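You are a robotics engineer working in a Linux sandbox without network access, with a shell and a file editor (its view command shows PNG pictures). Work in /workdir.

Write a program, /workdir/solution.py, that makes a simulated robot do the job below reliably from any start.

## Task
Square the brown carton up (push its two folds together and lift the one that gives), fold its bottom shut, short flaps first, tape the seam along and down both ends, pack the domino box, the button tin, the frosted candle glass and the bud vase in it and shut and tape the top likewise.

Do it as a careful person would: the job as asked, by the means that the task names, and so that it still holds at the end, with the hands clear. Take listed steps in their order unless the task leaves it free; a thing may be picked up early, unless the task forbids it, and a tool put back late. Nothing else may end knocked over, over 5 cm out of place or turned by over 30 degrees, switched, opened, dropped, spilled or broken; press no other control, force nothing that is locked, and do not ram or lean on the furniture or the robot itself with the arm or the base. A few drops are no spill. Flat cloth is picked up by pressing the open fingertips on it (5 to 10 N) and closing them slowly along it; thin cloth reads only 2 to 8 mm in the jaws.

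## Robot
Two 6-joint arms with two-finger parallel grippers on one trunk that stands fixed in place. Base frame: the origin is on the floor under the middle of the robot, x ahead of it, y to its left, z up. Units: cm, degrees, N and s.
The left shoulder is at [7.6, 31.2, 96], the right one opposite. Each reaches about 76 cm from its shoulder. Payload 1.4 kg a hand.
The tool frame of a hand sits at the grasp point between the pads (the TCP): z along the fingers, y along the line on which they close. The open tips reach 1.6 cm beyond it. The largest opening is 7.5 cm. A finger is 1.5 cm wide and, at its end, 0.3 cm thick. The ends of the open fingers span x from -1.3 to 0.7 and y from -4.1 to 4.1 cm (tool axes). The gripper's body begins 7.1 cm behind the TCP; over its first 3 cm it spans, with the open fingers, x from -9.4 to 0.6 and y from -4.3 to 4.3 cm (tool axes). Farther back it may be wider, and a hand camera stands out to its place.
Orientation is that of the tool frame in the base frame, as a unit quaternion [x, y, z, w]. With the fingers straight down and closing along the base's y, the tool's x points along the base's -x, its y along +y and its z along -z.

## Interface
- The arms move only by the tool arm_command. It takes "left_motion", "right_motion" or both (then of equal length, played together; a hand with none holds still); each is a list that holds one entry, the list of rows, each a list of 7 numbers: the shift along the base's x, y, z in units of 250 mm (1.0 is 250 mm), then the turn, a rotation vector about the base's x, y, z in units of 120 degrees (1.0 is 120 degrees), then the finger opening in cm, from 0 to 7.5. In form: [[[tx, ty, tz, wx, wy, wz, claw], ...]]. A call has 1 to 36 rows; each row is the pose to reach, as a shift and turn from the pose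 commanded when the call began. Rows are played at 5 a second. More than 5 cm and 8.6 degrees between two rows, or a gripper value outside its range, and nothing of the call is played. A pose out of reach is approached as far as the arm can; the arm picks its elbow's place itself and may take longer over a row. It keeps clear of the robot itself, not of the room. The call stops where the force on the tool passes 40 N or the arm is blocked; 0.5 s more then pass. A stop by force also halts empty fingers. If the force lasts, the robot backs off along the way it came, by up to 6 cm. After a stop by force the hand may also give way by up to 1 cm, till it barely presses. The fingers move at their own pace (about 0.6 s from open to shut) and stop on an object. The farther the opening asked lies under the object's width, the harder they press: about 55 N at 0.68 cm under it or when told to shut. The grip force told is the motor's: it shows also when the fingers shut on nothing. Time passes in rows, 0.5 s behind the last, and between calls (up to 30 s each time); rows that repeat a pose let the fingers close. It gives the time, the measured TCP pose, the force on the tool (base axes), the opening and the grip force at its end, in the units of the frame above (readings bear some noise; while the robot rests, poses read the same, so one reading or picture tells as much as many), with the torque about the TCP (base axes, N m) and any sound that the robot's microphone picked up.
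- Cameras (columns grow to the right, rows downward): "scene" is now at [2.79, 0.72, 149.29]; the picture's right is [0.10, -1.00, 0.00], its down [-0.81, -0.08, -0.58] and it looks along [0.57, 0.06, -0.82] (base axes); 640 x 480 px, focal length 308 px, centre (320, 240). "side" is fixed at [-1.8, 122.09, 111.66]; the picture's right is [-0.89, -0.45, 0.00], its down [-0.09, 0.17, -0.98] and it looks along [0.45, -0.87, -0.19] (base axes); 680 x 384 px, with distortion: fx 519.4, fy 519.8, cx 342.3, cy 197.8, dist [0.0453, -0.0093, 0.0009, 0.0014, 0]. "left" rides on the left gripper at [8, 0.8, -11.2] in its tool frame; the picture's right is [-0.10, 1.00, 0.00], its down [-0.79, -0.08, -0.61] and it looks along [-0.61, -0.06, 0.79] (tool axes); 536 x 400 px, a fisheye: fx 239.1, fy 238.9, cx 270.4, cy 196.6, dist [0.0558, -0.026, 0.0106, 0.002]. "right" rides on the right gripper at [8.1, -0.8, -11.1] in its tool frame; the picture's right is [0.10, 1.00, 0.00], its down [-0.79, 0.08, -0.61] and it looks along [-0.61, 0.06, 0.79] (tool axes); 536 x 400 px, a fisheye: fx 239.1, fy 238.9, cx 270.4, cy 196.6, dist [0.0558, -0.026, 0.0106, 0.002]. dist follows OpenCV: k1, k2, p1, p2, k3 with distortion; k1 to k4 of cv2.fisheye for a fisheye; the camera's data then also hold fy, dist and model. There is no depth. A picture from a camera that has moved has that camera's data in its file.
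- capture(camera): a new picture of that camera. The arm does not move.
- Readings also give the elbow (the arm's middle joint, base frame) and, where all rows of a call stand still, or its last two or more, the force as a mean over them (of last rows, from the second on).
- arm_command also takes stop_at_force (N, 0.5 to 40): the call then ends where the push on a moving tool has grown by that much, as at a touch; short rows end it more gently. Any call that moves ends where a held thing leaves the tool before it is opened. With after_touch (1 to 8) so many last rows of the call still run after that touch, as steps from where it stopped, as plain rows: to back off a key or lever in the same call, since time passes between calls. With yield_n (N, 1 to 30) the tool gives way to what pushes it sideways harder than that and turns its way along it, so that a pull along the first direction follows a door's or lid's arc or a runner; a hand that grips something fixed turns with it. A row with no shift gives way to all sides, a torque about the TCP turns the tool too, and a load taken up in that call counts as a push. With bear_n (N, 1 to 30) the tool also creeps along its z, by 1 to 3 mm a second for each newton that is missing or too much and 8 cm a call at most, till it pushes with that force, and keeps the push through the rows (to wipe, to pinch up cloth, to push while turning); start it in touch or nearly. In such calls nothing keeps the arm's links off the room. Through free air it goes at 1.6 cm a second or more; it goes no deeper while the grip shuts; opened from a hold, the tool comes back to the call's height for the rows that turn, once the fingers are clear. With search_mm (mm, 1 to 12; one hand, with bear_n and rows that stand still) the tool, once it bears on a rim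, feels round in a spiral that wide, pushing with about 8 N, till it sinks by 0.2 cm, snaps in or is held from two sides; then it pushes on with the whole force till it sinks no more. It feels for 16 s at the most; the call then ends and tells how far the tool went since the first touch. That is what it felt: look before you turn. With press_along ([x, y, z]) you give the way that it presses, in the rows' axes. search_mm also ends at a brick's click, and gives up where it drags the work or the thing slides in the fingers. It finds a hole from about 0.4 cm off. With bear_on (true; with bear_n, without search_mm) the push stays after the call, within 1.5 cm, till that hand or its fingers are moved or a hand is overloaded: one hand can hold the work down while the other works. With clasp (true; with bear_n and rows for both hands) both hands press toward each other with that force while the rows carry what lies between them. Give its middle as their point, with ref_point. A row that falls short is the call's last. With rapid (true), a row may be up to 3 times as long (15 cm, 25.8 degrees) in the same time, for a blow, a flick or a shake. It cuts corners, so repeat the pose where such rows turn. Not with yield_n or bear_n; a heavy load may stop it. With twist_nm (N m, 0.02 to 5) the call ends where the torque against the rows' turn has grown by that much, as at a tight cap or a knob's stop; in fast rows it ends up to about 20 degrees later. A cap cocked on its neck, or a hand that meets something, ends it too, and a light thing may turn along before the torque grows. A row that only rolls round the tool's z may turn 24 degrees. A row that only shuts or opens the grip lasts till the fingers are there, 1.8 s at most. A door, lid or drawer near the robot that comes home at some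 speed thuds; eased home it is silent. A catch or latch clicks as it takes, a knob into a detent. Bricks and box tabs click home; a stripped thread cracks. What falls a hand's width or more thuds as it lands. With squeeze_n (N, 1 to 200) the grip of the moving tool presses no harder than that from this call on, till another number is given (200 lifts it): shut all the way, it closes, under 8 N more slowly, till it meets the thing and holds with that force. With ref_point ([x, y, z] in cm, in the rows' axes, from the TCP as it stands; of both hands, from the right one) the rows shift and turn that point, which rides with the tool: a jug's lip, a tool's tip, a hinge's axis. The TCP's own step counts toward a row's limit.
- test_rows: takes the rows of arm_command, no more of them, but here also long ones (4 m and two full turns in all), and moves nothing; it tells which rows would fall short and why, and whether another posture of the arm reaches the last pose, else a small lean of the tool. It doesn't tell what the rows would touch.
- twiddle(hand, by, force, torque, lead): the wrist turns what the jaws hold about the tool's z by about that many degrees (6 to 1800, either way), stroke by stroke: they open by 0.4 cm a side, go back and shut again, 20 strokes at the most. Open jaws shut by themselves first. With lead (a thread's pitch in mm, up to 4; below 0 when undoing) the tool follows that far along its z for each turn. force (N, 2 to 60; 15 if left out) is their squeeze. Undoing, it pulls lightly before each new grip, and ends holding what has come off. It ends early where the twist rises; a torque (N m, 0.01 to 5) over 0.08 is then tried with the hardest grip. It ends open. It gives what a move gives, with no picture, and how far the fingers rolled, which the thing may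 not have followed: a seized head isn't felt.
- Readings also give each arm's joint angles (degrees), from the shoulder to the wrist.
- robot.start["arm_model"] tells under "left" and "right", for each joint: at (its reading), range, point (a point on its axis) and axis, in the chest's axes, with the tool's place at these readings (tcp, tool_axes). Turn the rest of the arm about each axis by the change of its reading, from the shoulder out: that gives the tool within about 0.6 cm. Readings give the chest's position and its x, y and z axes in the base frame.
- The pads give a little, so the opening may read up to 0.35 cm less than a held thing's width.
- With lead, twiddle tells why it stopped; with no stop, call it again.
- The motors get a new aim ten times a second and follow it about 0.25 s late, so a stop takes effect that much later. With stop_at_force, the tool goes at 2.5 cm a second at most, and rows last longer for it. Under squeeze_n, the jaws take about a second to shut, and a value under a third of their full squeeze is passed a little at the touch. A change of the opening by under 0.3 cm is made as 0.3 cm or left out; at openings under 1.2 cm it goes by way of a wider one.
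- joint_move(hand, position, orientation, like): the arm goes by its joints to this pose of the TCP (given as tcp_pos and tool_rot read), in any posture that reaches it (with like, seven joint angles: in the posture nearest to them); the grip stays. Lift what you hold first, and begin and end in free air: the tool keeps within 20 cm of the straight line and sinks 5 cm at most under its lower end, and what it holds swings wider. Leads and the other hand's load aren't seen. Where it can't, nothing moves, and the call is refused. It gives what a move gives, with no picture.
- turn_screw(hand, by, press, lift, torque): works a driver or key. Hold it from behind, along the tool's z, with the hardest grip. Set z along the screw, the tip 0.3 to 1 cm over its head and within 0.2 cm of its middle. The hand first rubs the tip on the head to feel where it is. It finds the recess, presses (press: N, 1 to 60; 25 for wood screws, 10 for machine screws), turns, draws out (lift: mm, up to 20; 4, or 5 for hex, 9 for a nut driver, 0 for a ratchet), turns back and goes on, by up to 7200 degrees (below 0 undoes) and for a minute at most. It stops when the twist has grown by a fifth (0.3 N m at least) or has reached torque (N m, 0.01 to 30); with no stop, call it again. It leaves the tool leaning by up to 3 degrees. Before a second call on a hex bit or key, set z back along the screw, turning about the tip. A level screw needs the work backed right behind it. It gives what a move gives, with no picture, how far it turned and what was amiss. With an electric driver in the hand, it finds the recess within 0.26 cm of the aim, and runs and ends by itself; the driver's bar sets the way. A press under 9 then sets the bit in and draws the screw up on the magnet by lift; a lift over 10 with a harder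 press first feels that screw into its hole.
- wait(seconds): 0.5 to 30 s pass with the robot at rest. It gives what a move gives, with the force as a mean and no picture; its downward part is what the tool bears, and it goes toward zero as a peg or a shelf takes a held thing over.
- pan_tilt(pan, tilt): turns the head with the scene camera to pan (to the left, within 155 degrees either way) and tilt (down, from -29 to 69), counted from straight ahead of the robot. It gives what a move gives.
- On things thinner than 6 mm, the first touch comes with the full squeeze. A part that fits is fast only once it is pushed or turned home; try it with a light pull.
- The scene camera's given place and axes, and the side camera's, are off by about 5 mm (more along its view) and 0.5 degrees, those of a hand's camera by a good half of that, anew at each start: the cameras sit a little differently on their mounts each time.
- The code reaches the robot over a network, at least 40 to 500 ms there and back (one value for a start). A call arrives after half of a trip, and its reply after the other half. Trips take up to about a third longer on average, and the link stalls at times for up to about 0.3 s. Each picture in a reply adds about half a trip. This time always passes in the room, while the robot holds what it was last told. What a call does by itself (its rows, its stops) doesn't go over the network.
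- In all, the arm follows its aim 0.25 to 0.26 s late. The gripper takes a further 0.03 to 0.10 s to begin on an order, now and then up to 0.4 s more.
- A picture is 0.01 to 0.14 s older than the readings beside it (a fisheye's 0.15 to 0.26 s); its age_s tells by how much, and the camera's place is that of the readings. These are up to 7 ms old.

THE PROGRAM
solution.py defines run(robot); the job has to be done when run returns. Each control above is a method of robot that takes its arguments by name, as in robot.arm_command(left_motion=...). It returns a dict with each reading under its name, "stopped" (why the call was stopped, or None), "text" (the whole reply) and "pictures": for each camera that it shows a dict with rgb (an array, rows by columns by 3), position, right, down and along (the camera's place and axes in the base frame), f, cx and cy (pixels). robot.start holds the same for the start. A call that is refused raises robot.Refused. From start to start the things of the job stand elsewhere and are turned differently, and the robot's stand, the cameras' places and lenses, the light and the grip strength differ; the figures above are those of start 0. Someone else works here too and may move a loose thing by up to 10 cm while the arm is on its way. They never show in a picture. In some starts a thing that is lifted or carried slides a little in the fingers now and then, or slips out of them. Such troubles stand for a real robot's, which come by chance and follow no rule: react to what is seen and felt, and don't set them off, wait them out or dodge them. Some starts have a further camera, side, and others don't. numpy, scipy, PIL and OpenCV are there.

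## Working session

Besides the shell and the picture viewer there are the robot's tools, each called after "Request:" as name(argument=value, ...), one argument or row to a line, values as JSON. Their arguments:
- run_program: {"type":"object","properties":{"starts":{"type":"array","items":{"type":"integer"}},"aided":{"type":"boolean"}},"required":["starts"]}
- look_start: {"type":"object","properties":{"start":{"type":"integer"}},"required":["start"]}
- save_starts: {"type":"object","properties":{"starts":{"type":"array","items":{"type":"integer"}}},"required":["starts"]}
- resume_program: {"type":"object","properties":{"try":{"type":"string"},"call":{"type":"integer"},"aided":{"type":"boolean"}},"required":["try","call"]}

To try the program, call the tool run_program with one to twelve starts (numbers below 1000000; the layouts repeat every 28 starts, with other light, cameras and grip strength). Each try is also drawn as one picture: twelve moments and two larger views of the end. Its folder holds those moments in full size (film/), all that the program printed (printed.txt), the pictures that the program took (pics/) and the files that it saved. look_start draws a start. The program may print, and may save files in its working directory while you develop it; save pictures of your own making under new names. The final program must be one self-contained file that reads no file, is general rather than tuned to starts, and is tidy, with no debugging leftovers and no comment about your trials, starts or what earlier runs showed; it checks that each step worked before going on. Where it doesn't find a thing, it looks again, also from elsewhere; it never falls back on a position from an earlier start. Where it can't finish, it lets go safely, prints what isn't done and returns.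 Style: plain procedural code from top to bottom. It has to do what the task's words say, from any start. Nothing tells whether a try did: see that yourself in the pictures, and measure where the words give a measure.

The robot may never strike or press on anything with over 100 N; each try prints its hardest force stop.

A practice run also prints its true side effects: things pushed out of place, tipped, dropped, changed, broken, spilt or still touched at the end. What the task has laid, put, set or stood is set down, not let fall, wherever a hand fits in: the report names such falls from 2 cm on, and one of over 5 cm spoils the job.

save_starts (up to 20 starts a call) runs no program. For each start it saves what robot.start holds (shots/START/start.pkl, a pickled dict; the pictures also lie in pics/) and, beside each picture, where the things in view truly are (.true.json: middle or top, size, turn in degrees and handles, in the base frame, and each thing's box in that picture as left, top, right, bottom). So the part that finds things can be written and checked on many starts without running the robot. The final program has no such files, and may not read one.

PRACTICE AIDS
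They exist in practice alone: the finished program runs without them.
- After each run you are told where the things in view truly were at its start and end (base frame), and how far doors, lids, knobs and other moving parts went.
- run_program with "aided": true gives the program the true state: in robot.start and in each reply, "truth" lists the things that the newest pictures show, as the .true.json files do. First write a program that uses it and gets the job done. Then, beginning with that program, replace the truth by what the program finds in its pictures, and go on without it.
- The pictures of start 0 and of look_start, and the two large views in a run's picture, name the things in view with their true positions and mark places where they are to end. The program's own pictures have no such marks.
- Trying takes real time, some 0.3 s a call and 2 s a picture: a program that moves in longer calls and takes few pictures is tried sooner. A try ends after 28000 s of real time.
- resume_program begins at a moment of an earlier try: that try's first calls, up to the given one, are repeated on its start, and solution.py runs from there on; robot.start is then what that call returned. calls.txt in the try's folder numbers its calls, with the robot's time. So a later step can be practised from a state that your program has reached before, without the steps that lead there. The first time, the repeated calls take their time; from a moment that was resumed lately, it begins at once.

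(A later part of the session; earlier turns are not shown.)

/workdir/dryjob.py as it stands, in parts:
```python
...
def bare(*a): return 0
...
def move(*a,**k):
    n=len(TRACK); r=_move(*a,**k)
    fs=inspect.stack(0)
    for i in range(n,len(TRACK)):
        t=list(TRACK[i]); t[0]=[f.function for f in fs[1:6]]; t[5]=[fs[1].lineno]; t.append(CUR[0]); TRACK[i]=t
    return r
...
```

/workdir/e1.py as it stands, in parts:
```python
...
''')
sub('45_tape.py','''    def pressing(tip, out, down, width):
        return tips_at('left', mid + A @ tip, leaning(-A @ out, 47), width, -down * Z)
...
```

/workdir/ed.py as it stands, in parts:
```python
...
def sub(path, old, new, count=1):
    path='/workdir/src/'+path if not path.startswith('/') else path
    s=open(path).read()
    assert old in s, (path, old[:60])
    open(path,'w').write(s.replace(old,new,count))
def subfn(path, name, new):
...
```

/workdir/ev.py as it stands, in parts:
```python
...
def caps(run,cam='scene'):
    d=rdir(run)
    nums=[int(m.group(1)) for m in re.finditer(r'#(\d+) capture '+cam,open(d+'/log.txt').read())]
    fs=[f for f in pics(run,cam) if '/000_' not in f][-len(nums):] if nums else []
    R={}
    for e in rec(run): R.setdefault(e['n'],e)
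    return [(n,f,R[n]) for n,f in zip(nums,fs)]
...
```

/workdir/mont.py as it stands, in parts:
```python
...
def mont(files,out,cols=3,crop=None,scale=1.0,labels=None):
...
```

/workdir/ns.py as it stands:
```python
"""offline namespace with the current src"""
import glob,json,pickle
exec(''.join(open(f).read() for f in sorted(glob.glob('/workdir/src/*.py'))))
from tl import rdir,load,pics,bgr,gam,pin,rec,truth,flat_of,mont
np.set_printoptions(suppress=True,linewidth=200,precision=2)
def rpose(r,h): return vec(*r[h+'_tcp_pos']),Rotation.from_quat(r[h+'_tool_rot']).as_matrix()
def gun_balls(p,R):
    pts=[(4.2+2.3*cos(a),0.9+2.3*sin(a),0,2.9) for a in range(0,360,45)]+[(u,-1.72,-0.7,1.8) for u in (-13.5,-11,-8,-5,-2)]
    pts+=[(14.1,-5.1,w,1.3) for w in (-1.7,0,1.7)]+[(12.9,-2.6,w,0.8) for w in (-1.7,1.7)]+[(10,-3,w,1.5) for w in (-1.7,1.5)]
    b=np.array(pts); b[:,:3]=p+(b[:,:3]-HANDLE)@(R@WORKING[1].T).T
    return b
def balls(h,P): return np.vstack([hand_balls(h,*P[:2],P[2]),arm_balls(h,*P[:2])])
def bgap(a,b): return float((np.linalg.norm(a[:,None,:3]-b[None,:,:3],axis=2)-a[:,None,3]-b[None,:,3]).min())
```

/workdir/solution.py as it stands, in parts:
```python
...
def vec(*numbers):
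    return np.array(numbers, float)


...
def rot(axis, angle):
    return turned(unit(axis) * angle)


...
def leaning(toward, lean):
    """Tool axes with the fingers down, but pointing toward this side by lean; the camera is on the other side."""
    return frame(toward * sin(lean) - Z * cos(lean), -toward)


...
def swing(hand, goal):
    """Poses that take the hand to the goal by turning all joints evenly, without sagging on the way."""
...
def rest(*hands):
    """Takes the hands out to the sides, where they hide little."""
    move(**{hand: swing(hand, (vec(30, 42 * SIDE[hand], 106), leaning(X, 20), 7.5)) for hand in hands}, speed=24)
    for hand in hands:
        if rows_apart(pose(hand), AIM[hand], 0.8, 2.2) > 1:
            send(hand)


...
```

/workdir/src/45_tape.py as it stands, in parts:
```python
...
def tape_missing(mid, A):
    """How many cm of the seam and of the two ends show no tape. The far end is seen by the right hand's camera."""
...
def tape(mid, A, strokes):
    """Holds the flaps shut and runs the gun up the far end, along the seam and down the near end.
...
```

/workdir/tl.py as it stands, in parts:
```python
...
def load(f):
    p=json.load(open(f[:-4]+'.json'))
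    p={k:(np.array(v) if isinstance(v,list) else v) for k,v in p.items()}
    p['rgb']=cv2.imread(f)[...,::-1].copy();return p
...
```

```bash
cd /workdir && grep -H 'The carton\|Not done' runs/132_*/log.txt; cat src/60_job.py; grep -n -B3 'tape right' runs/132_start144/log.txt | cut -c1-200; cat t31.py
```

```text
runs/132_start140/log.txt:The carton is packed and taped shut.
runs/132_start141/log.txt:The carton is packed and taped shut.
runs/132_start142/log.txt:The carton is packed and taped shut.
runs/132_start143/log.txt:The carton is packed and taped shut.
runs/132_start144/log.txt:The carton is packed and taped shut.
runs/132_start145/log.txt:The carton is packed and taped shut.
runs/132_start146/log.txt:The carton is packed and taped shut.
runs/132_start147/log.txt:The carton is packed and taped shut.
runs/132_start149/log.txt:The carton is packed and taped shut.
runs/132_start152/log.txt:The carton is packed and taped shut.


# ---------------------------------------------------------------- the job

def choose_places():
    """Places for the work on the carton: within both arms' reach, on the table, and clear of the shakers."""
    (ahead, beside), flat, nearest = WORLD['tall shaker'][0][:2], CARTON['mid'], EDGES['near']
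    folding = vec(max(42.0, nearest + 9.5), min(-3.5, beside - 21))
    PLACES.update(flat=vec(np.clip(flat[0], max(43.5, nearest + 11.5), np.clip(nearest + 28, 45, 48)), beside - 34.5, TABLE),
                  folding=folding, packing=vec(max(43.0, folding[0]), folding[1]))
    for end, least, across in (('bottom', 46.0, min(0.0, beside - np.interp(ahead, (33, 39), (30.5, 20)))), ('top', nearest + 13, min(2.0, beside - 20))):
        PLACES[end] = vec(max(least, 6 + np.sqrt(49 ** 2 - (across + 30) ** 2)), across)


def gun_ease(place, hold):
    return ease('right', *gun_grasp(place, *hold), [side_wall()])


def gun_place(turns, *holds):
    """A place for the gun, as far right as the wall and the wrist allow for these holds."""
    ahead = max(32.0, EDGES['near'] + 12)
    for aside, turn in itertools.product(np.arange(13, 24, 0.5), turns):
        middle = vec(ahead, EDGES['right'] + aside, 0) - rot(Z, turn) @ HANDLE
        if min(gun_ease((middle, turn + off), hold) for hold in holds for off in (-6, 3)) > 1.2:
            return middle[:2], turn
    raise Trouble('there is no place for the tape gun')


def work_zones():
    """Blocks on the table that the carton and the hands are going to sweep."""
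    start, turn, goal = vec(*CARTON['mid'][:2], TABLE), CARTON['turn'], PLACES['flat']
    zones = [(start + f * (goal - start), rot(Z, (1 - f) * turn), vec(12.6, 18.7, 5)) for f in np.arange(1, 7) / 6]
    return zones + [(goal + 3.5 * X, np.eye(3), vec(8, 29, 5)), (vec(45.5, PLACES['folding'][1] + 1, TABLE), np.eye(3), vec(13, 17.5, 5)),
                    block_of('tape gun', PLACES['gun ready'])]


# Each of the following steps looks first. It tells that its work is done, or else it does the next part of it.

def survey():
    rest('left', 'right')
    call('pan_tilt', pan=0, tilt=55)
    look_for('carton')
    return True


def lay_out():
    see_carton()
    look_for('tape gun', 'tall shaker', *THINGS)
    choose_places()
    PLACES.update({'gun aside': gun_place([5], CARRYING), 'gun ready': gun_place(range(10, 60, 2), CARRYING, WORKING)}); print(PLACES)
    return True


def move_gun(place):
    """Lays the tape gun at one of its places. If it has come to lie a little askew there, the hand aims off the other way."""
    look_for('tape gun')
    middle, turn = found = WORLD['tape gun']
    to = PLACES.get(place, found)
    askew = wrap(turn - to[1])
    there = np.linalg.norm(middle[:2] - to[0][:2]) < 3 and abs(askew) < 15
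    if there and (place != 'gun ready' or gun_ease(found, WORKING) > -0.5):
        return True
    take('right', 'tape gun', *gun_grasp(found, *CARRYING))
    PLACES.setdefault('gun home', found)
    move(right=shifted('right', 4 * Z), speed=6)
    lower('right', *gun_grasp((to[0], to[1] - np.clip(askew, -10, 10) * there), *CARRYING))
    WORLD['tape gun'] = to
    rest('right')


def make_room():
    """Takes the things out of the way, as far as that can be done."""
    see_carton()
    look()
    zones = work_zones()
    in_the_way = [name for name in THINGS if min(gap_to_block(footprint(name), *zone) for zone in zones) < 0.6]
    return not (any(shift(name, zones) for name in in_the_way) or any(free_up(name, zones) for name in in_the_way))


def place_flat():
    mid, _ = see_carton()
    off, turn = PLACES['flat'][:2] - mid[:2], wrap(CARTON['turn'])
    if -2.5 < off[0] < 1.5 and abs(off[1]) < 1.5 and abs(turn) < 6:
        return True
    part = min(1.0, 38 / max(abs(turn), 1))
    to = vec(*(mid[:2] + part * off), TABLE)
    expect(mid=to, turn=turn * (1 - part))
    drag(vec(*mid[:2], TABLE), to, -part * turn)
    rest('left', 'right')


def prepare(name):
    """While the carton is still flat: puts a thing where it can be taken for packing, as far as that can be done."""
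    look_for(name)
    return packing_holds(name, later=True) or not (shift(name, work_zones(), handy_only=True) or free_up(name, work_zones()))


def open_carton(widths):
    """Squares the flat carton up, stands it bottom up, and folds the first short flap, which keeps it square."""
    mid, A = see_carton()
    shear, goal = CARTON['shear'], vec(*PLACES['folding'], TABLE + 12.6)
    across = 7.67 * rot(Z, shear) @ X
    if CARTON['stance'] is STANDING:
        if abs(shear) < 15 and CARTON['flaps'][2] > 55:
            return True
        take_far_flap(mid + A @ across + 5.1 * Z, A, goal + across + 5.1 * Z)
    elif shear > -70 and np.abs(mid - PLACES['flat'])[:2].max() < 7 and abs(wrap(CARTON['turn'])) < 20:
        expect(stance=STANDING, mid=goal, turn=0.0)
        stand_up(mid + A @ (LYING @ across - 5.1 * X), A, goal + across + 5.1 * Z)
    else:
        if place_flat():
            expect(mid=mid + 2 * A[:, 1], shear=-55.0)
            square_up(vec(*mid[:2], TABLE), A, next(widths))
            rest('left', 'right')
        return False
    expect(mid=goal, turn=0.0, shear=-5.0)
    if shear < -20:
        bend_walls(goal, shear); mark('bent')
    expect(shear=-2.0, flaps=[0, 0, 75, 0])
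    fold_first(goal, CARTON['flaps'][2])
    rest('left', 'right')


def in_place(mid, A, place, turn, slack, bring=turn_carton):
    """Tells whether the standing carton is at a place, within so many cm and degrees. If not, it is brought there.

    A flap and the arm give before the carton slides, so a short pull on a flap aims beyond the place."""
    off, askew = place - mid[:2], wrap(turn - CARTON['turn'])
    if np.linalg.norm(off) < slack[0] and abs(askew) < slack[1]:
        return True
    expect(mid=place, turn=turn)
    beyond = bring is turn_carton and abs(askew) < 25
    bring(mid, A, vec(*(place + beyond * capped(off, 1.8)), mid[2]), rot(Z, turn + beyond * np.clip(askew / 2, -3, 3)))
    rest('left', 'right')
    return False


def shut_short_flaps(begun):
    """Folds the short flaps in. At the top they cannot be bent far, so the far long flap has to keep them down."""
    mid, A = see_carton()
    (far, near, left, right), top = CARTON['flaps'], CARTON['shut']
    if min(left, right) > 70 and (far > 20 or not top):
        return True
    if not in_place(mid, A, PLACES['packing' if top else 'folding'], -3.0 * top, (4.5, 11 if top else 13)):
        return False
    begun.append('left' if left < 25 else 'right' if right < 25 else 'both')
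    if begun[-2:] == [begun[-1]] * 2 and min(left, right) < 25:
        begun.clear()
        spread_long(mid, A)
    elif left < 25:
        expect(flaps=[far, near, 50, right])
        fold('left', mid, A, Y)
    elif right < 25:
        expect(flaps=[far, near, left, 50])
        fold('right', mid, A, -Y, 30)
    elif top:
        expect(flaps=[far, near, 55, 75])
        crease_down(mid, A, left=97, right=135)
        expect(flaps=[29, near, 85, 85])
        catch_short(mid, A, np.clip(far - 4, 0, 20))
    else:
        expect(flaps=[far, near, 90, 90])
        crease_down(mid, A, left=165, right=165)
    rest('left', 'right')


def shut_long_flaps(folded):
    mid, A = see_carton()
    flaps, top = list(CARTON['flaps']), CARTON['shut']
    sides = [side for side in ((0, 1) if top else (1, 0)) if side not in folded or (flaps[side] < 43 and folded.count(side) < 3)]
    if not sides:
        return True
    if not folded and not in_place(mid, A, PLACES['top' if top else 'bottom'], TAPING, (3, 8)):
        return False
    flaps[sides[0]] = 48
    expect(flaps=flaps)
    fold(('left', 'right')[sides[0]], mid, A, (X, -X)[sides[0]])
    folded.append(sides[0])
    rest('left', 'right')


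def seal(strokes):
    """Tapes the flaps shut. While the tape leaves a gap, one more stroke is made a little to the side."""
    mid, A = see_carton()
    if strokes and tape_missing(mid, A) < 1:
        CARTON['flaps'] = [90, 90, 90, 90]
        return True
    if len(strokes) < 5 and in_place(mid, A, PLACES['top' if CARTON['shut'] else 'bottom'], TAPING, (3.5, 5), steer) and move_gun('gun ready'):
        take('right', 'tape gun', *gun_grasp(WORLD['tape gun'], *WORKING))
        move(right=shifted('right', 4 * Z), speed=6)
        move(right=shifted('right', 18 * Z), speed=12)
        tape(*see_carton(), strokes)
        set_down('right', *TAKEN['right'])
        rest('left', 'right')


def turn_over():
    """Stands the carton on its end, and from there on its bottom. If it slips from the hands, it lands farther off."""
    mid, A = see_carton()
    if CARTON['stance'] is ON_END:
        expect(stance=STANDING, mid=PLACES['packing'], turn=0.0)
        expect(turn=-60.0)
        set_upright(mid + 11.17 * Z - 4.7 * A[:, 0], A, PLACES['packing'])
    elif CARTON['shut']:
        return in_place(mid, A, PLACES['packing'], 0.0, (3.5, 10))
    elif in_place(mid, A, vec(48.5, PLACES['folding'][1] + 1), 88.0, (2.5, 7.5), steer):
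        end = PLACES['folding'] + vec(2, 2.5)
        for ahead in (50, 57, end[0]):
            expect(stance=ON_END, shut=True, mid=vec(ahead, end[1]), turn=CARTON['turn'] - 90, flaps=[0, 0, 0, 0])
        tip_over(mid, A, end)
    rest('left', 'right')


def pack(name):
    mid, A = see_carton()
    if name in PACKED or not in_place(mid, A, PLACES['packing'], 0.0, (4.5, 13)):
        return name in PACKED
    look_for(name)
    holds = packing_holds(name)
    print('pack hold', holds[:1])
    if holds:
        _, hand, hold = holds[0]
        take(hand, name, *grasp_pose(name, WORLD[name], hold))
        rise(hand, 0)
        put_in(hand, name, mid, A)
        rest(hand)
    elif not (shift(name, []) or free_up(name, [])) and move_gun('gun aside'):
        raise Trouble(f'there is no way to take hold of the {name}')


def insist(tries, step, *arguments):
    """Repeats a step till it finds its work done, and tells whether it did. After a mishap the hands let go first."""
    mishap = False
    for number in range(tries + 1):
        try:
            if mishap:
                withdraw()
            mishap = False
            if number < tries and step(*arguments):
                return True
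        except Trouble as trouble:
            print('Trouble:', trouble)
            mishap = True
    return False


def run(robot):
    dev_begin(robot)
    widths = itertools.cycle(((0.4, 1.3), (0.4, 1.05), (0.4, 1.55), (0.0, 1.3), (0.7, 1.3)))
    work = [('finding the carton', 3, survey),
            ('calibrating the arms', 3, calibrate),
            ('finding the things', 3, lay_out),
            ('laying the tape gun aside', 8, move_gun, 'gun aside'),
            ('making room', 12, make_room),
            ('sliding the flat carton into place', 8, place_flat),
            *[(f'laying the {name} ready', 6, prepare, name) for name in THINGS],
            ('making room', 6, make_room),
            ('squaring the carton up', 14, open_carton, widths),
            ('folding the short bottom flaps', 10, shut_short_flaps, []),
            ('folding the long bottom flaps', 10, shut_long_flaps, []),
            ('taping the bottom', 15, seal, []),
            ('turning the carton over', 11, turn_over),
            *[(f'packing the {name}', 9, pack, name) for name in THINGS],
            ('folding the short top flaps', 12, shut_short_flaps, []),
            ('folding the long top flaps', 10, shut_long_flaps, []),
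            ('taping the top', 15, seal, [])]
    while work and insist(*work[0][1:]):
        del work[0]
    undone = [task[0] for task in work]
    if not insist(8, move_gun, 'gun home'):
        undone.append('putting the tape gun back')
    print('Not done: ' + ', '.join(undone) if undone else 'The carton is packed and taped shut.')
709-#413 t=779 | R [ 62.4 -17.2  95. ] e[-0.3  0.  -0.6] r[ 0.  1. -0.] F[-0. -0.  1.] g7.45  
710-#414 wait 
711-#415 capture right
712:tape right 887999999999988
--
1384-#759 t=1440 | R [ 58.8 -10.3  87.9] e[-0.2 -0.6 -0.2] r[-0.  0. -0.] F[ 1.  1. -1.] g7.49  
1385-#760 wait 
1386-#761 capture right
1387:tape right 565799999887767
from ev import *
import sys
ims=[];L=[]
for a in sys.argv[1:]:
    run,n=a.split(':'); n=int(n)
    for cam in SIDE:
      for k,f,e in caps(run,cam):
        if k==n:
            ims.append(gam(bgr(load(f)['rgb']),0.8)); L.append(a)
mont(ims,'v/a.png',3,labels=L)
```

```bash
cd /workdir && grep -h -B1 'tape right' runs/132_start143/log.txt runs/132_start146/log.txt; ./py t31.py 132_start144:415 132_start144:761
```

```text
#387 capture right
tape right 778999999999988
--
#664 capture right
tape right 566799999988888
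--
#364 capture right
tape right 556789999999999
--
#643 capture right
tape right 566789999999999
```

View /workdir/v/a.png

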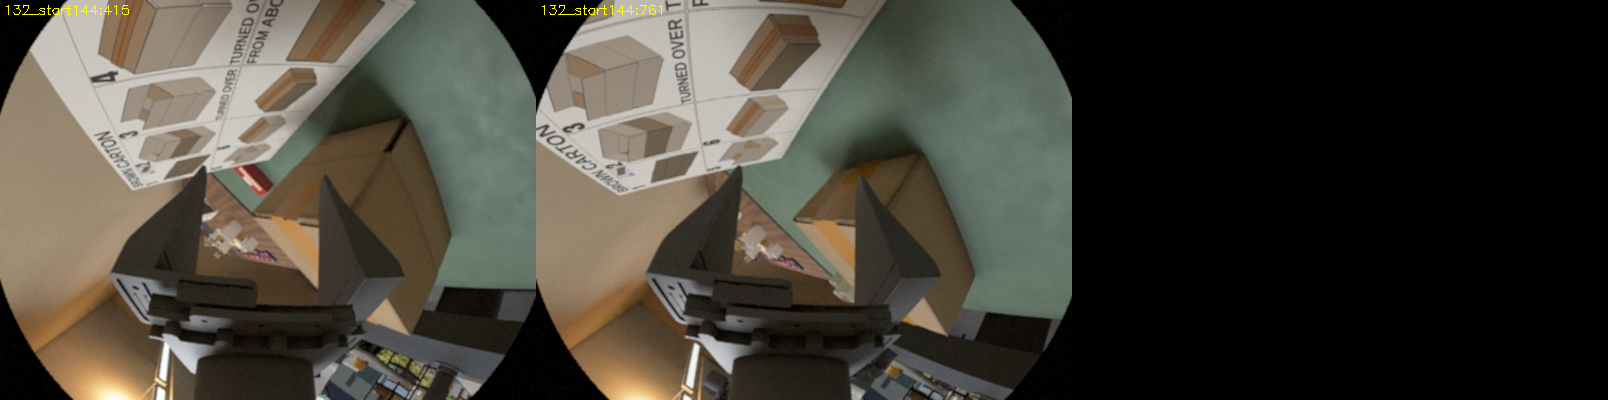

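```bash
cd /workdir && args=""; for d in runs/132_*; do r=$(basename $d); for n in $(grep -B1 'tape right' $d/log.txt | grep -o '^#[0-9]*' | tr -d '#'); do args="$args $r:$n"; done; done; cat > t40.py <<'EOF'
from ev import *
import sys
ims=[];L=[]
for a in sys.argv[1:]:
    run,n=a.split(':'); n=int(n)
    for k,f,e in caps(run,'right'):
        if k==n:
            ims.append(gam(bgr(load(f)['rgb']),0.7)[90:330,130:430].copy()); L.append(a[9:])
mont(ims,'v/a.png',5,labels=L)
EOF
./py t40.py $args; grep -n "def leaning" -A8 src/*.py; grep -n "def likeness" -A12 src/*.py;  grep -n "def picture" -A22 src/*.py
```

```text
src/10_kin.py:72:def leaning(toward, lean):
src/10_kin.py-73-    """Tool axes with the fingers down, but pointing toward this side by lean; the camera is on the other side."""
src/10_kin.py-74-    return frame(toward * sin(lean) - Z * cos(lean), -toward)
src/10_kin.py-75-
src/10_kin.py-76-
src/10_kin.py-77-# ---------------------------------------------------------------- the arms
src/10_kin.py-78-
src/10_kin.py-79-LOW = vec(-148, -88, 2, -88, 2, -118)
src/10_kin.py-80-HIGH = vec(173, 118, 175, 88, 178, 118)
src/32_vision.py:55:def likeness(tints, colour):
src/32_vision.py-56-    """For each pixel: 1 where it has the colour, -1 where it shows the table, 0 where it shows something else."""
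src/32_vision.py-57-    u, v, dim, bright, spread = COLOURS[colour]
src/32_vision.py-58-    redness, blueness, light, free = np.moveaxis(tints, -1, 0)
src/32_vision.py-59-    part = (redness * u + blueness * v) / (u * u + v * v)
src/32_vision.py-60-    astray = np.hypot(redness - np.clip(part, -0.3, 1.35) * u, blueness - np.clip(part, -0.3, 1.35) * v)
src/32_vision.py-61-    fits = np.clip(2 - astray / np.maximum(spread * part, 0.06), 0, 1) * np.where(part < 0.5, light < 0.4, (light > dim) & (light < bright))
src/32_vision.py-62-    return np.clip(4 * part - 2, -1, 1) * fits * free
src/32_vision.py-63-
src/32_vision.py-64-
src/32_vision.py-65-def sample(image, pixels):
src/32_vision.py-66-    return cv2.remap(image.astype(np.float32), pixels.astype(np.float32), None, cv2.INTER_LINEAR)
src/32_vision.py-67-
src/32_vision.py:49:def picture(camera):
src/32_vision.py-50-    if camera in SIDE:
src/32_vision.py-51-        call('wait', seconds=0.5)
src/32_vision.py-52-    return read_picture(camera, call('capture', camera=camera)['pictures'][camera])
src/32_vision.py-53-
src/32_vision.py-54-
src/32_vision.py-55-def likeness(tints, colour):
src/32_vision.py-56-    """For each pixel: 1 where it has the colour, -1 where it shows the table, 0 where it shows something else."""
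src/32_vision.py-57-    u, v, dim, bright, spread = COLOURS[colour]
src/32_vision.py-58-    redness, blueness, light, free = np.moveaxis(tints, -1, 0)
src/32_vision.py-59-    part = (redness * u + blueness * v) / (u * u + v * v)
src/32_vision.py-60-    astray = np.hypot(redness - np.clip(part, -0.3, 1.35) * u, blueness - np.clip(part, -0.3, 1.35) * v)
src/32_vision.py-61-    fits = np.clip(2 - astray / np.maximum(spread * part, 0.06), 0, 1) * np.where(part < 0.5, light < 0.4, (light > dim) & (light < bright))
src/32_vision.py-62-    return np.clip(4 * part - 2, -1, 1) * fits * free
src/32_vision.py-63-
src/32_vision.py-64-
src/32_vision.py-65-def sample(image, pixels):
src/32_vision.py-66-    return cv2.remap(image.astype(np.float32), pixels.astype(np.float32), None, cv2.INTER_LINEAR)
src/32_vision.py-67-
src/32_vision.py-68-
src/32_vision.py-69-def from_above(pic, image, level, step=1.0):
src/32_vision.py-70-    """The image laid on a level over the table, with the place of each of its cells."""
src/32_vision.py-71-    places = np.stack([*np.mgrid[14:100:step, -78:64:step], np.full(np.mgrid[14:100:step, -78:64:step][0].shape, level)], -1)
```

View /workdir/v/a.png

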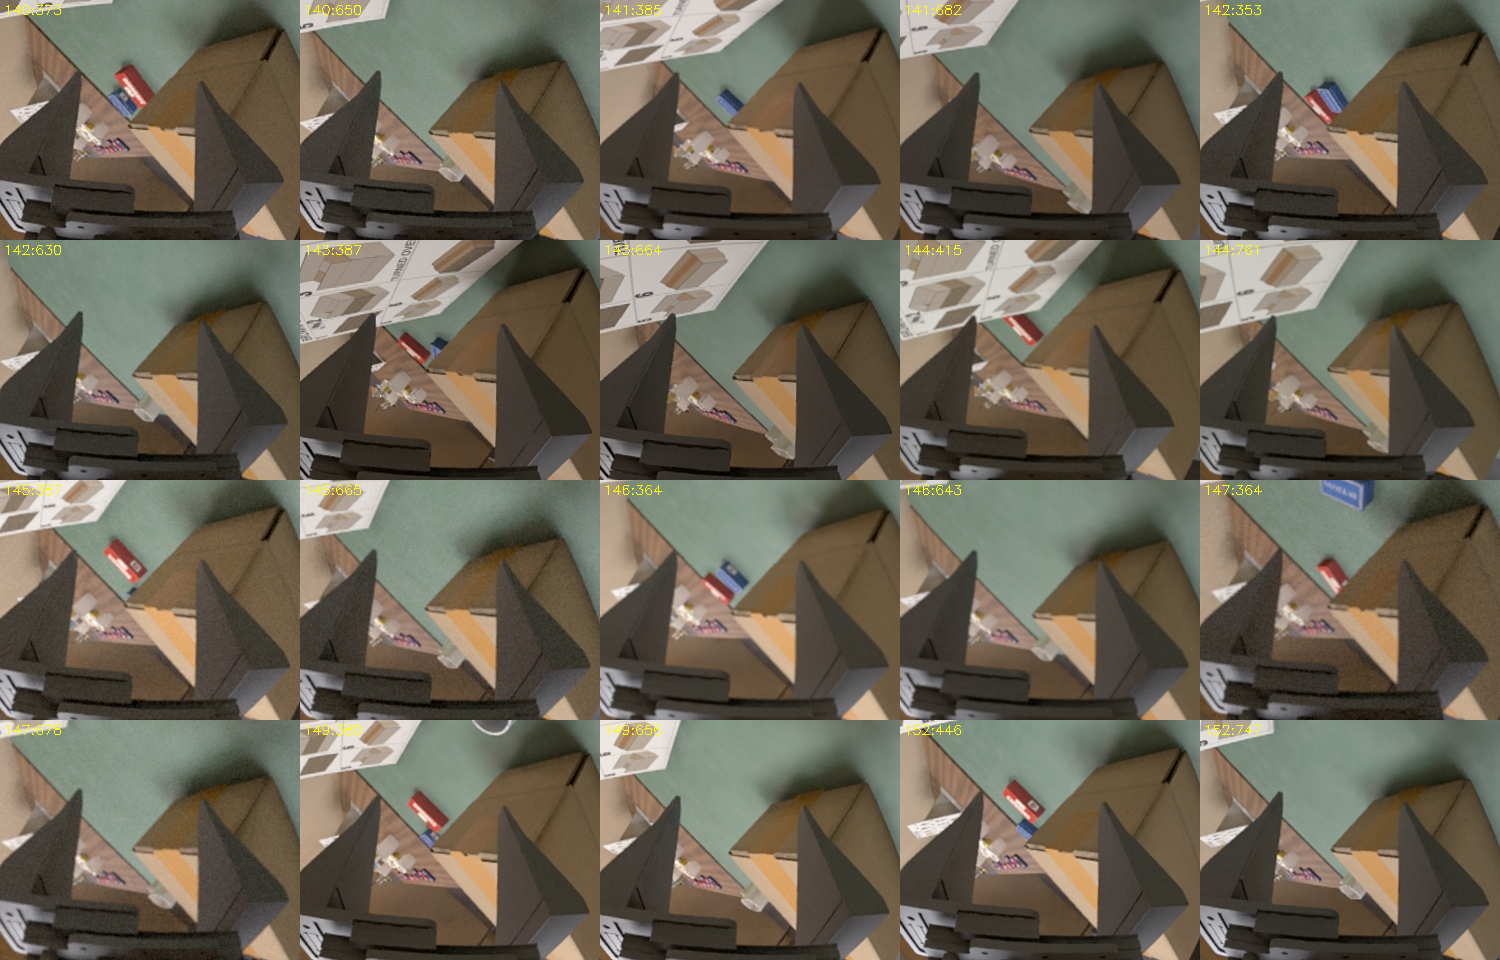

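```bash
cd /workdir && cat > e_tmp.py <<'EOF'
from ed import *
subfn('45_tape.py', 'tape_missing', '''def taped(mid, A):
    """Tells whether the seam and both ends show tape. The far end is seen by the right hand's camera, past a finger."""
    heights = np.arange(2, 4.6, 0.5)
    seam = [(0, along, 5.6) for along in np.arange(-10.5, 10.6, 0.5)]
    if bare('scene', mid, A, seam + [(0, 11.4, up) for up in heights]) >= 1:
        return False
    p, R = mid + A @ vec(-8, -18, 9), leaning(rot(Z, 60) @ X, 45) @ rot(Z, -60)
    before = (p + vec(-9, -4, 4), R, 7.5)
    move(right=swing('right', before) + [(p, R, 7.5)], speed=15)
    missing = bare('right', mid, A, [(0, -11.4, up - 1) for up in heights])
    move(right=before, speed=15)
    rest('right')
    return missing < 2
''')
sub('60_job.py', "if strokes and tape_missing(mid, A) < 1:", "if strokes and taped(mid, A):")
EOF
python e_tmp.py; grep -n "tape_missing" -r src dev dryjob.py; sed -n 50,80p src/45_tape.py; python build.py final; wc solution.py; python -m py_compile solution.py && echo ok; cp -r src src_133
```

```text
    return vec(*off, 0) * (shows > 0.1)


def bare(camera, mid, A, line):
    """How many cm of a line on the carton, with a point every half cm, show no tape."""
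    pic = picture(camera)
    spots = mid + (np.array(line)[:, None] + np.arange(-1.0, 1.1, 0.5)[:, None] * X) @ A.T
    tape = sample(likeness(pic['tints'], 'orange'), project(pic, spots))
    print('tape', camera, ''.join('%d' % np.clip(5 * (v + 1), 0, 9) for v in tape.mean(1)))
    return 0.5 * (tape.mean(1) < 0.3).sum()


def taped(mid, A):
    """Tells whether the seam and both ends show tape. The far end is seen by the right hand's camera, past a finger."""
    heights = np.arange(2, 4.6, 0.5)
    seam = [(0, along, 5.6) for along in np.arange(-10.5, 10.6, 0.5)]
    if bare('scene', mid, A, seam + [(0, 11.4, up) for up in heights]) >= 1:
        return False
    p, R = mid + A @ vec(-8, -18, 9), leaning(rot(Z, 60) @ X, 45) @ rot(Z, -60)
    before = (p + vec(-9, -4, 4), R, 7.5)
    move(right=swing('right', before) + [(p, R, 7.5)], speed=15)
    missing = bare('right', mid, A, [(0, -11.4, up - 1) for up in heights])
    move(right=before, speed=15)
    rest('right')
    return missing < 2


def tape(mid, A, strokes):
    """Holds the flaps shut and runs the gun up the far end, along the seam and down the near end.

    The stroke is added to strokes once the far end is taped. Before each edge the push is taken off, or the soft
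 1917 13067 90942 solution.py
ok
```

```bash
cd /workdir && sed -n 1,520p solution.py
```

```text
"""Makes up a flat carton, tapes its bottom, packs four things in it, and shuts and tapes its top.

Lengths are in cm, angles in degrees, forces in N. A pose is (place, axes) or (place, axes, opening).
"""
import itertools

import cv2
import numpy as np
from scipy import ndimage, optimize
from scipy.spatial.transform import Rotation

X, Y, Z = np.eye(3)
TABLE = 74.0
SIDE = {'left': 1.0, 'right': -1.0}
OTHER = {'left': 'right', 'right': 'left'}
DOWN = np.diag([-1.0, 1.0, -1.0])


class Trouble(Exception):
    """A step did not work."""


# ---------------------------------------------------------------- geometry

def vec(*numbers):
    return np.array(numbers, float)


def unit(v):
    return np.asarray(v, float) / np.linalg.norm(v)


def capped(v, length):
    return v * min(1.0, length / max(np.linalg.norm(v), 1e-6))


def sin(angle):
    return np.sin(np.radians(angle))


def cos(angle):
    return np.cos(np.radians(angle))


def bearing(v):
    return np.degrees(np.arctan2(v[1], v[0]))


def wrap(angle, period=360):
    return (angle + period / 2) % period - period / 2


def turned(v):
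    return cv2.Rodrigues(np.radians(v))[0]


def rot(axis, angle):
    return turned(unit(axis) * angle)


def rotvec(R):
    return Rotation.from_matrix(R).as_rotvec(degrees=True)


def frame(z, x):
    """Tool axes with the fingers along z and the camera side as near to x as may be."""
    z = unit(z)
    x = unit(x - z * np.dot(x, z))
    return np.column_stack([x, np.cross(z, x), z])


def leaning(toward, lean):
    """Tool axes with the fingers down, but pointing toward this side by lean; the camera is on the other side."""
    return frame(toward * sin(lean) - Z * cos(lean), -toward)


# ---------------------------------------------------------------- the arms

LOW = vec(-148, -88, 2, -88, 2, -118)
HIGH = vec(173, 118, 175, 88, 178, 118)
STIFFNESS = vec(80, 80, 80, 10, 10, 10)
# How far the readings are off: the joints' zeros, the arm's root, and the camera's shift and turn on its mount.
FLAWS = {name: np.zeros(15) for name in ('left', 'right', 'scene')}
FLAWLESS = np.zeros(15)


def joints_for(hand, p, R):
    """The six joint readings of a pose, and the degrees left to the nearest joint's end (below 0: out of reach)."""
    s, flaws = SIDE[hand], FLAWS[hand]
    w = p - 16.63 * R[:, 2] - 4.4 * R[:, 0] - vec(6, 30 * s, 96) - flaws[6:9]
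    pan = bearing(w)
    A = rot(Z, -pan) @ R
    pitch = bearing((A[2, 2], A[0, 2])) % 360
    lean = np.degrees(np.arcsin(np.clip(A[1, 2], -1, 1)))
    out, up = np.hypot(w[0], w[1]) - 2 - 7.4 * sin(pitch), w[2] - 7.4 * cos(pitch)
    stretch = (out ** 2 + up ** 2 - 26.4 ** 2 - 25.224 ** 2) / (2 * 26.4 * 25.224)
    bend = np.degrees(np.arccos(np.clip(stretch, -1, 1)))
    shoulder = bearing((up, out)) - bearing((26.4 + 25.224 * cos(bend), 25.224 * sin(bend)))
    elbow = bend + 13.76
    roll = bearing(((rot(Y, pitch) @ rot(X, -lean)).T @ A)[:, 0])
    q = vec(-s * pan, shoulder, elbow, pitch - shoulder - elbow, 90 + s * lean, -s * roll) - flaws[:6]
    return q, min((q - LOW).min(), (HIGH - q).min(), bend - 10 if stretch < 1 else -10 - 100 * (stretch - 1))


def chain(hand, q, flaws=None):
    """The tool's place and axes at these joint readings, with a point on each joint's axis and that axis."""
    s, flaws = SIDE[hand], FLAWS[hand] if flaws is None else flaws
    p, R = vec(6, 30 * s, 96) + flaws[6:9], np.eye(3)
    links = (((0, 0, 0), -s * Z, 0), ((2, 0, 0), Y, 0), ((0, 0, 26.4), Y, 90), ((24.5, 0, 6), Y, 90),
             ((0, 0, -7.4), s * X, 90), ((0, 0, 0), s * Z, 0))
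    points, axes = [], []
    for (shift, axis, zero), angle in zip(links, q + flaws[:6]):
        p = p + R @ shift
        points.append(p)
        axes.append(R @ axis)
        R = R @ turned(axis * (angle - zero))
    return p + R @ vec(-4.4, 0, -16.63), R @ DOWN, np.array(points), np.array(axes)


def room(hand, p, R):
    return joints_for(hand, p, R)[1]


def reachable(hand, p, R, margin=3.0):
    """The tool's axes, turned as little as is needed for the arm to reach p."""
    for _ in range(30):
        if room(hand, p, R) >= margin:
            break
        R = max((rot(axis, d) @ R for axis in (X, Y, Z) for d in (-1.5, 1.5)), key=lambda Q: room(hand, p, Q))
    return R


def bending(hand, q, push, at):
    """How far the soft joints give when a point of the tool pushes with this force."""
    p, R, points, axes = chain(hand, q)
    return np.degrees(np.cross(axes, (p + R @ at - points) / 100) @ push / STIFFNESS)


def loaded(hand, p, R, push, at=(0, 0, 1.3)):
    """The pose to ask for so that the arm rests at p, R while a point of the tool pushes with this force."""
    q = joints_for(hand, p, R)[0]
    return chain(hand, q + bending(hand, q, push, at))[:2]


def tips_at(hand, tip, R, opening, push=(0, 0, 0)):
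    """The pose that puts the point between the fingertips at tip, pushing with this force."""
    R = reachable(hand, tip - 1.5 * R[:, 2], R, 5)
    return (*loaded(hand, tip - 1.5 * R[:, 2], R, push), opening)


def hand_balls(hand, p, R, opening):
    """Balls (x, y, z, radius) that fill the fingers, the hand, its camera and the wrist."""
    balls = []
    for z, back, half in ((1.3, -0.7, 0.2), (0.2, -1.8, 0.35), (-1.2, -3.0, 0.55), (-2.8, -4.4, 0.75),
                          (-4.4, -6.0, 0.95), (-6.0, -8.3, 1.15)):
        for x in np.linspace(0.6 - half, back, int(2 - back / 1.3)):
            balls += [(x, s * (opening / 2 + half), z, half) for s in (1, -1)]
    balls += [(x, y, -8.0, 0.95) for x in np.linspace(-8.6, -0.2, 6) for y in np.linspace(-3.5, 3.5, 5)]
    balls += [(-4.4, 0, z, 3.0) for z in (-11, -13, -15, -17.5)] + [(-8.2, 0, -9.6, 1.5)]
    balls += [(x, 0.6 * SIDE[hand], -11.8, 0.6) for x in (0, 1.5, 3, 4.5, 6)] + [(8.4, 0.8 * SIDE[hand], -11.8, 1.9)]
    balls = np.array(balls)
    balls[:, :3] = p + balls[:, :3] @ R.T
    return balls


def arm_balls(hand, p, R):
    """Balls that fill the wrist motor and the two long links."""
    _, _, points, axes = chain(hand, joints_for(hand, p, R)[0])
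    balls = [(*(points[4] + SIDE[hand] * d * axes[4]), 4.0) for d in (0.0, 4.0, 8.0)]
    for a, b in ((3, 2), (2, 1)):
        balls += [(*(points[a] + f * (points[b] - points[a])), 4.5) for f in np.linspace(0, 1, 7)]
    return np.array(balls)


def gap_to_block(balls, middle, axes, half):
    """The least distance from the balls to a block (below 0 inside it)."""
    d = np.abs((balls[:, :3] - middle) @ axes) - half
    return (np.linalg.norm(np.maximum(d, 0), axis=1) + np.minimum(d.max(1), 0) - balls[:, 3]).min()


def gap_to_trunk(balls):
    return (np.maximum(balls[:, 0] - 16.5, balls[:, 2] - 91.5) - balls[:, 3]).min()


# ---------------------------------------------------------------- moving

LINK = {}       # the robot and its last reply
AIM = {}        # for each hand: the pose that is wanted
SENT = {}       # the pose that was commanded for it, as the robot reckons it
HEADING = {}    # the way that each joint last went, from -1 to 1
LOAD = {}       # the weight in the hand, and its place in the tool's axes
TAKEN = {}      # the pose at which the hand took that weight up
EMPTY = (0.0, np.zeros(3))


def begin(robot):
    LINK.update(robot=robot, reply=robot.start)
    for hand in SIDE:
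        AIM[hand] = (*pose(hand), float(np.clip(opening(hand), 0, 7.5)))
        SENT[hand] = pose_as_read(hand)
        HEADING[hand], LOAD[hand] = np.zeros(6), EMPTY


def call(name, **arguments):
    robot = LINK['robot']
    try:
        reply = getattr(robot, name)(**arguments)
    except robot.Refused as refusal:
        raise Trouble(f'the robot refused: {refusal}')
    if 'left_tcp_pos' in reply:
        LINK['reply'] = reply
    return reply


def pose_as_read(hand):
    reply = LINK['reply']
    return vec(*reply[hand + '_tcp_pos']), Rotation.from_quat(reply[hand + '_tool_rot']).as_matrix()


def joints(hand):
    return np.delete(LINK['reply'][hand + '_joint angles'], 2)


def pose(hand):
    return chain(hand, joints(hand))[:2]


def fingertips(hand):
    p, R = pose(hand)
    return p + 1.5 * R[:, 2]


def opening(hand):
    return LINK['reply'][hand + '_gripper_width']


def between(a, b, f):
    return a[0] + f * (b[0] - a[0]), turned(f * rotvec(b[1] @ a[1].T)) @ a[1]


def rows_apart(a, b, shift, turn):
    return max(np.linalg.norm(b[0] - a[0]) / shift, np.linalg.norm(rotvec(b[1] @ a[1].T)) / turn)


def lead(hand, before, after):
    """The command that takes the hand to a pose: each joint is sent ahead by what friction and load keep it back."""
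    q = joints_for(hand, *after[:2])[0]
    way = HEADING[hand] = np.clip(HEADING[hand] + (q - joints_for(hand, *before[:2])[0]) / 0.3, -1, 1)
    reach = np.linalg.norm(after[0][:2] - 10 * after[1][:2, 2] - vec(6, 30 * SIDE[hand]))
    lag = vec(0.25, 0.026 * reach, 0.6 if way[2] > 0 else 0.95, 1.2, 0.75, 0.75)
    q = q + way * lag + bending(hand, q, LOAD[hand][0] * Z, LOAD[hand][1])
    return (*chain(hand, np.clip(q, LOW + 0.5, HIGH - 0.5), FLAWLESS)[:2], after[2])


def send(hand):
    """Commands a hand's pose outright. Rows count from the commanded pose, and one that falls short shifts it."""
    call('joint_move', hand=hand, position=SENT[hand][0].tolist(), like=LINK['reply'][hand + '_joint angles'],
         orientation=Rotation.from_matrix(SENT[hand][1]).as_quat().tolist())


def halt(hands, stopped):
    """After a call that ended early: makes the poses at which the hands stand their commanded ones, as a stop does.

    A soft arm may count as blocked though it has all but arrived. Then the idle hand just takes up its push again."""
    wanted = dict(AIM)
    for hand in SIDE if stopped else hands:
        SENT[hand], AIM[hand], HEADING[hand] = pose_as_read(hand), (*pose(hand), AIM[hand][2]), np.zeros(6)
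        if not stopped:
            send(hand)
    if 'was blocked;' not in str(stopped) or any(rows_apart(AIM[hand], wanted[hand], 4.2, 10) > 1 for hand in hands):
        raise Trouble(stopped or 'a pose was out of reach')
    for hand in SIDE.keys() - hands:
        move(**{hand: wanted[hand]}, speed=8)


def move(left=None, right=None, speed=20.0, turn=38.0, **how):
    """Takes one or both hands through their poses, in step with each other. Gives the sounds heard meanwhile."""
    ways = {hand: way if isinstance(way, list) else [way] for hand, way in (('left', left), ('right', right)) if way}
    track = {hand: [] for hand in ways}
    for k in range(max(map(len, ways.values()))):
        start = dict(AIM)
        goal = {hand: way[min(k, len(way) - 1)] for hand, way in ways.items()}
        count = int(max(rows_apart(start[hand], goal[hand], speed / 5, turn / 5) for hand in ways) + 0.999) or 1
        for f in np.arange(1, count + 1) / count:
            step = {}
            for hand in ways:
                p, R = between(start[hand], goal[hand], f)
                before, AIM[hand] = AIM[hand], (p, reachable(hand, p, R), goal[hand][2])
                step[hand] = (track[hand][-1] if track[hand] else SENT[hand], lead(hand, before, AIM[hand]))
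            parts = int(max(rows_apart(*pair, 4.9, 8.5) for pair in step.values())) + 1
            for hand, (a, b) in step.items():
                track[hand] += [(*between(a, b, part / parts), b[2]) for part in range(1, parts + 1)]
    sounds = ''
    for first in range(0, len(next(iter(track.values()))), 36):
        rows = {hand + '_motion': [[[*((p - SENT[hand][0]) / 25).tolist(), *(rotvec(R @ SENT[hand][1].T) / 120).tolist(),
                                     float(g)] for p, R, g in track[hand][first:first + 36]]] for hand in ways}
        reply = call('arm_command', **rows, **how)
        sounds += str(reply.get('heard', ''))
        if reply['stopped'] or 'out of reach' in reply['text']:
            halt(list(ways), reply['stopped'])
            break
        SENT.update({hand: track[hand][first:first + 36][-1][:2] for hand in ways})
    return sounds


def swing(hand, goal):
    """Poses that take the hand to the goal by turning all joints evenly, without sagging on the way."""
    start = AIM[hand]
    q0, q1 = (joints_for(hand, *end[:2])[0] for end in (start, goal))
    count = int(np.abs(q1 - q0).max() / 12) + 1
    way = []
    for f in np.arange(1, count + 1) / count:
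        p, R = chain(hand, q0 + f * (q1 - q0))[:2]
        way.append((vec(*p[:2], max(p[2], start[0][2] + f * (goal[0][2] - start[0][2]))), R, goal[2]))
    return way


def grip(hand, width, force=30):
    """Opens or shuts the fingers where they are, and tells how wide they stand."""
    try:
        move(**{hand: [(*AIM[hand][:2], width)] * 2}, squeeze_n=force)
    except Trouble:
        if abs(opening(hand) - width) > 0.5:
            raise
    return opening(hand)


def rest(*hands):
    """Takes the hands out to the sides, where they hide little."""
    move(**{hand: swing(hand, (vec(30, 42 * SIDE[hand], 106), leaning(X, 20), 7.5)) for hand in hands}, speed=24)
    for hand in hands:
        if rows_apart(pose(hand), AIM[hand], 0.8, 2.2) > 1:
            send(hand)


def shifted(hand, by, width=None):
    p, R, g = AIM[hand]
    return p + by, R, g if width is None else width


def felt(hand, at=(0, 0, 1.3)):
    """The force with which a point of the tool pushes, from how far the joints stand off their aim."""
    p, R = pose(hand)
    q = joints_for(hand, p, R)[0]
    _, _, points, axes = chain(hand, q)
    torque = STIFFNESS * np.radians(joints_for(hand, *AIM[hand][:2])[0] - q)
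    trust = vec(1, 1, 1, 4, 6, 6)
    return np.linalg.lstsq(np.cross(axes, (p + R @ at - points) / 100) * trust[:, None], torque * trust, rcond=None)[0]


# ---------------------------------------------------------------- what stands on the table

SIZE = {
    'domino box': (11.0, 5.0, 3.4), 'button tin': (8.5, 5.2, 3.4), 'frosted candle glass': (5.4, 5.4, 6.4),
    'bud vase': (4.8, 4.8, 7.2), 'tape gun': (30.7, 12.5, 5.8), 'tall shaker': (7.6, 3.9, 9.5),
    'short shaker': (6.0, 3.9, 5.5), 'leaflet': (1.0, 42.0, 29.7),
}
WORLD = {}      # for each thing that has been found: its middle and its turn
EDGES = {}      # the table's near, right and left edge
PACKED = []     # the things that are in the carton
PLACES = {}     # where the carton is to be for each kind of work
CARTON = {}     # how the carton was last seen
GUESSES = []    # how it may have become since

# How the carton's axes (across, along, toward the end being worked on) lie in each of its stances.
LYING = np.column_stack([Z, Y, -X])
STANDING = np.eye(3)
ON_END = np.column_stack([-Y, Z, -X])
FLAT = 88.7     # the shear of the flat carton
TAPING = 79.0   # the carton's turn for taping, at which the gun's arm reaches both ends and passes the other arm


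def block_of(name, place=None):
    """The middle, axes and half sizes of a block round a thing, where it stands or at another place."""
    (middle, turn), size = place or WORLD[name], vec(*SIZE[name])
    axes = rot(Z, turn) @ rot(Y, 30 * (name == 'leaflet'))
    return vec(*middle[:2], TABLE) + axes[:, 2] * size[2] / 2, axes, size / 2


def blocks_of(name, place=None):
    """Blocks that fit a thing closely: the tape gun's handle is much slimmer than its head."""
    middle, axes, half = block_of(name, place)
    if name != 'tape gun':
        return [(middle, axes, half)]
    return [(middle + axes @ vec(-9, -1.75, 0), axes, vec(6.4, 1.3, 2)), (middle + axes @ vec(6.5, 0, 0), axes, vec(8.9, 6.3, 2.9))]


def side_wall():
    """The room's wall that runs along the table's right edge, as a block."""
    return vec(50, EDGES['right'] - 11.5, 100), np.eye(3), vec(80, 10, 100)


def is_round(name):
    return SIZE[name][0] == SIZE[name][1]


def has_toppled(name):
    return name in TOPPLED and not is_round(name)


def inside_table(p):
    return np.min([p[0] - EDGES['near'], p[1] - EDGES['right'], EDGES['left'] - p[1]], axis=0)


# ---------------------------------------------------------------- seeing

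# Redness and blueness against the table's green, the least and the most brightness, and the spread of the hue.
COLOURS = {
    'card': (0.415, -0.12, -2.0, 1.2, 0.05), 'red': (1.1, 0.0, -1.5, 1.0, 0.15), 'blue': (-0.1, 0.55, -1.5, 0.8, 0.2),
    'orange': (0.65, -0.52, -1.2, 0.8, 0.13), 'grey': (0.19, 0.17, -0.45, 1.0, 0.04), 'beige': (0.21, 0.07, -0.2, 0.7, 0.04),
    'white': (0.24, 0.12, 0.55, 2.0, 0.08), 'shaded grey': (0.16, 0.05, -1.0, 0.6, 0.15),
}
GREEN = {}      # the table's colour in each camera


def project(pic, points):
    """The pixels at which a picture shows these points."""
    x, y, z = np.moveaxis((points - pic['position']) @ pic['axes'], -1, 0)
    if pic.get('model') == 'fisheye':
        r = np.hypot(x, y) + 1e-9
        a = np.minimum(np.arctan2(r, z), 1.6)
        scale = a * np.polyval([*pic['dist'][3::-1], 1], a * a) / r
    else:
        scale = 1 / np.maximum(z, 1e-3)
    return np.stack([pic['cx'] + pic['f'] * x * scale, pic['cy'] + pic['f'] * y * scale], -1)


def righted(pic, flaws):
    """A picture with the place and axes that its camera truly has, given these flaws."""
    position, axes = pic['as read']
    if pic['camera'] in SIDE:
        (p, R), (q, Q) = (chain(pic['camera'], pic['joints'], known)[:2] for known in (FLAWLESS, flaws))
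        position, axes = q + Q @ R.T @ (position - p), Q @ R.T @ axes
    return dict(pic, position=position + axes @ flaws[9:12], axes=axes @ turned(flaws[12:]))


def read_picture(camera, pic):
    """Adds to a picture each pixel's redness, blueness and brightness against the table's."""
    logs = np.log(cv2.GaussianBlur(pic['rgb'].astype(np.float32), (0, 0), 0.7) + 4)
    red, green, blue = np.moveaxis(logs, -1, 0)
    table = (red - green < -0.08) & (np.abs(blue - green + 0.15) < 0.2) & (green > 3.5)
    if table.sum() > 4000 or camera not in GREEN:
        GREEN[camera] = np.median(logs[table], axis=0) if table.any() else np.log(vec(76, 92, 79))
    red, green, blue = np.moveaxis(logs - GREEN[camera].astype(np.float32), -1, 0)
    pic = dict(pic, tints=np.dstack([red - green, blue - green, (red + green + blue) / 3, np.ones_like(red)]),
               cx=pic['cx'] - 0.5, cy=pic['cy'] - 0.5, camera=camera, joints=joints(camera) if camera in SIDE else None)
    pic['as read'] = vec(*pic['position']), np.column_stack([pic['right'], pic['down'], pic['along']])
    return righted(pic, FLAWS[camera])


def picture(camera):
    if camera in SIDE:
        call('wait', seconds=0.5)
    return read_picture(camera, call('capture', camera=camera)['pictures'][camera])


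def likeness(tints, colour):
    """For each pixel: 1 where it has the colour, -1 where it shows the table, 0 where it shows something else."""
    u, v, dim, bright, spread = COLOURS[colour]
    redness, blueness, light, free = np.moveaxis(tints, -1, 0)
    part = (redness * u + blueness * v) / (u * u + v * v)
    astray = np.hypot(redness - np.clip(part, -0.3, 1.35) * u, blueness - np.clip(part, -0.3, 1.35) * v)
    fits = np.clip(2 - astray / np.maximum(spread * part, 0.06), 0, 1) * np.where(part < 0.5, light < 0.4, (light > dim) & (light < bright))
    return np.clip(4 * part - 2, -1, 1) * fits * free


def sample(image, pixels):
    return cv2.remap(image.astype(np.float32), pixels.astype(np.float32), None, cv2.INTER_LINEAR)


def from_above(pic, image, level, step=1.0):
    """The image laid on a level over the table, with the place of each of its cells."""
    places = np.stack([*np.mgrid[14:100:step, -78:64:step], np.full(np.mgrid[14:100:step, -78:64:step][0].shape, level)], -1)
    return sample(image, project(pic, places)), places


def zoomed(pic, points, margin, size):
    """The part of a picture that shows these points and a margin around them, enlarged to a given size."""
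    pixels = project(pic, np.vstack([points + margin * way for way in (X, -X, Y, -Y)]))
    low, high = np.maximum(pixels.min(0), -50), np.minimum(pixels.max(0), 700)
    scale = size / max((high - low).max(), 10)
    shape = np.maximum((high - low) * scale, 4).astype(int)
    tints = cv2.warpAffine(pic['tints'], np.column_stack([np.eye(2), -low]) * scale, tuple(shape.tolist()))
    return dict(pic, tints=tints, f=pic['f'] * scale, cx=(pic['cx'] - low[0]) * scale, cy=(pic['cy'] - low[1]) * scale)


def paint(pic, parts):
    """An image that holds in each pixel the number of the last of these convex parts that covers it."""
    labels = np.zeros(pic['tints'].shape[:2], np.uint8)
    for number, points in enumerate(parts, 1):
        hull = cv2.convexHull(np.clip(project(pic, points) * 16, -1e6, 1e6).astype(np.int32))
        cv2.fillConvexPoly(labels, hull, number, shift=4)
    return labels


def climb(worth, start, steps, rounds=4):
    """Changes numbers by ever smaller steps for as long as their worth grows."""
    best, value = np.array(start, float), worth(start)
    for level in range(rounds):
        for _ in range(8):
            before = value
            for change in np.diag(steps)[np.nonzero(steps)] / 2 ** level:
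                for trial in (best + change, best - change):
                    new = worth(trial)
                    if new > value:
                        best, value = trial, new
                        break
            if value == before:
                break
    return best, value


def brick(size, middle):
    return np.array(list(itertools.product((-0.5, 0.5), repeat=3))) * size + middle


def rounded(*rings, middle=(0, 0)):
    """Points on level rings (radius, height)."""
    return np.array([(middle[0] + r * cos(a), middle[1] + r * sin(a), z) for r, z in rings for a in range(0, 360, 20)])
```

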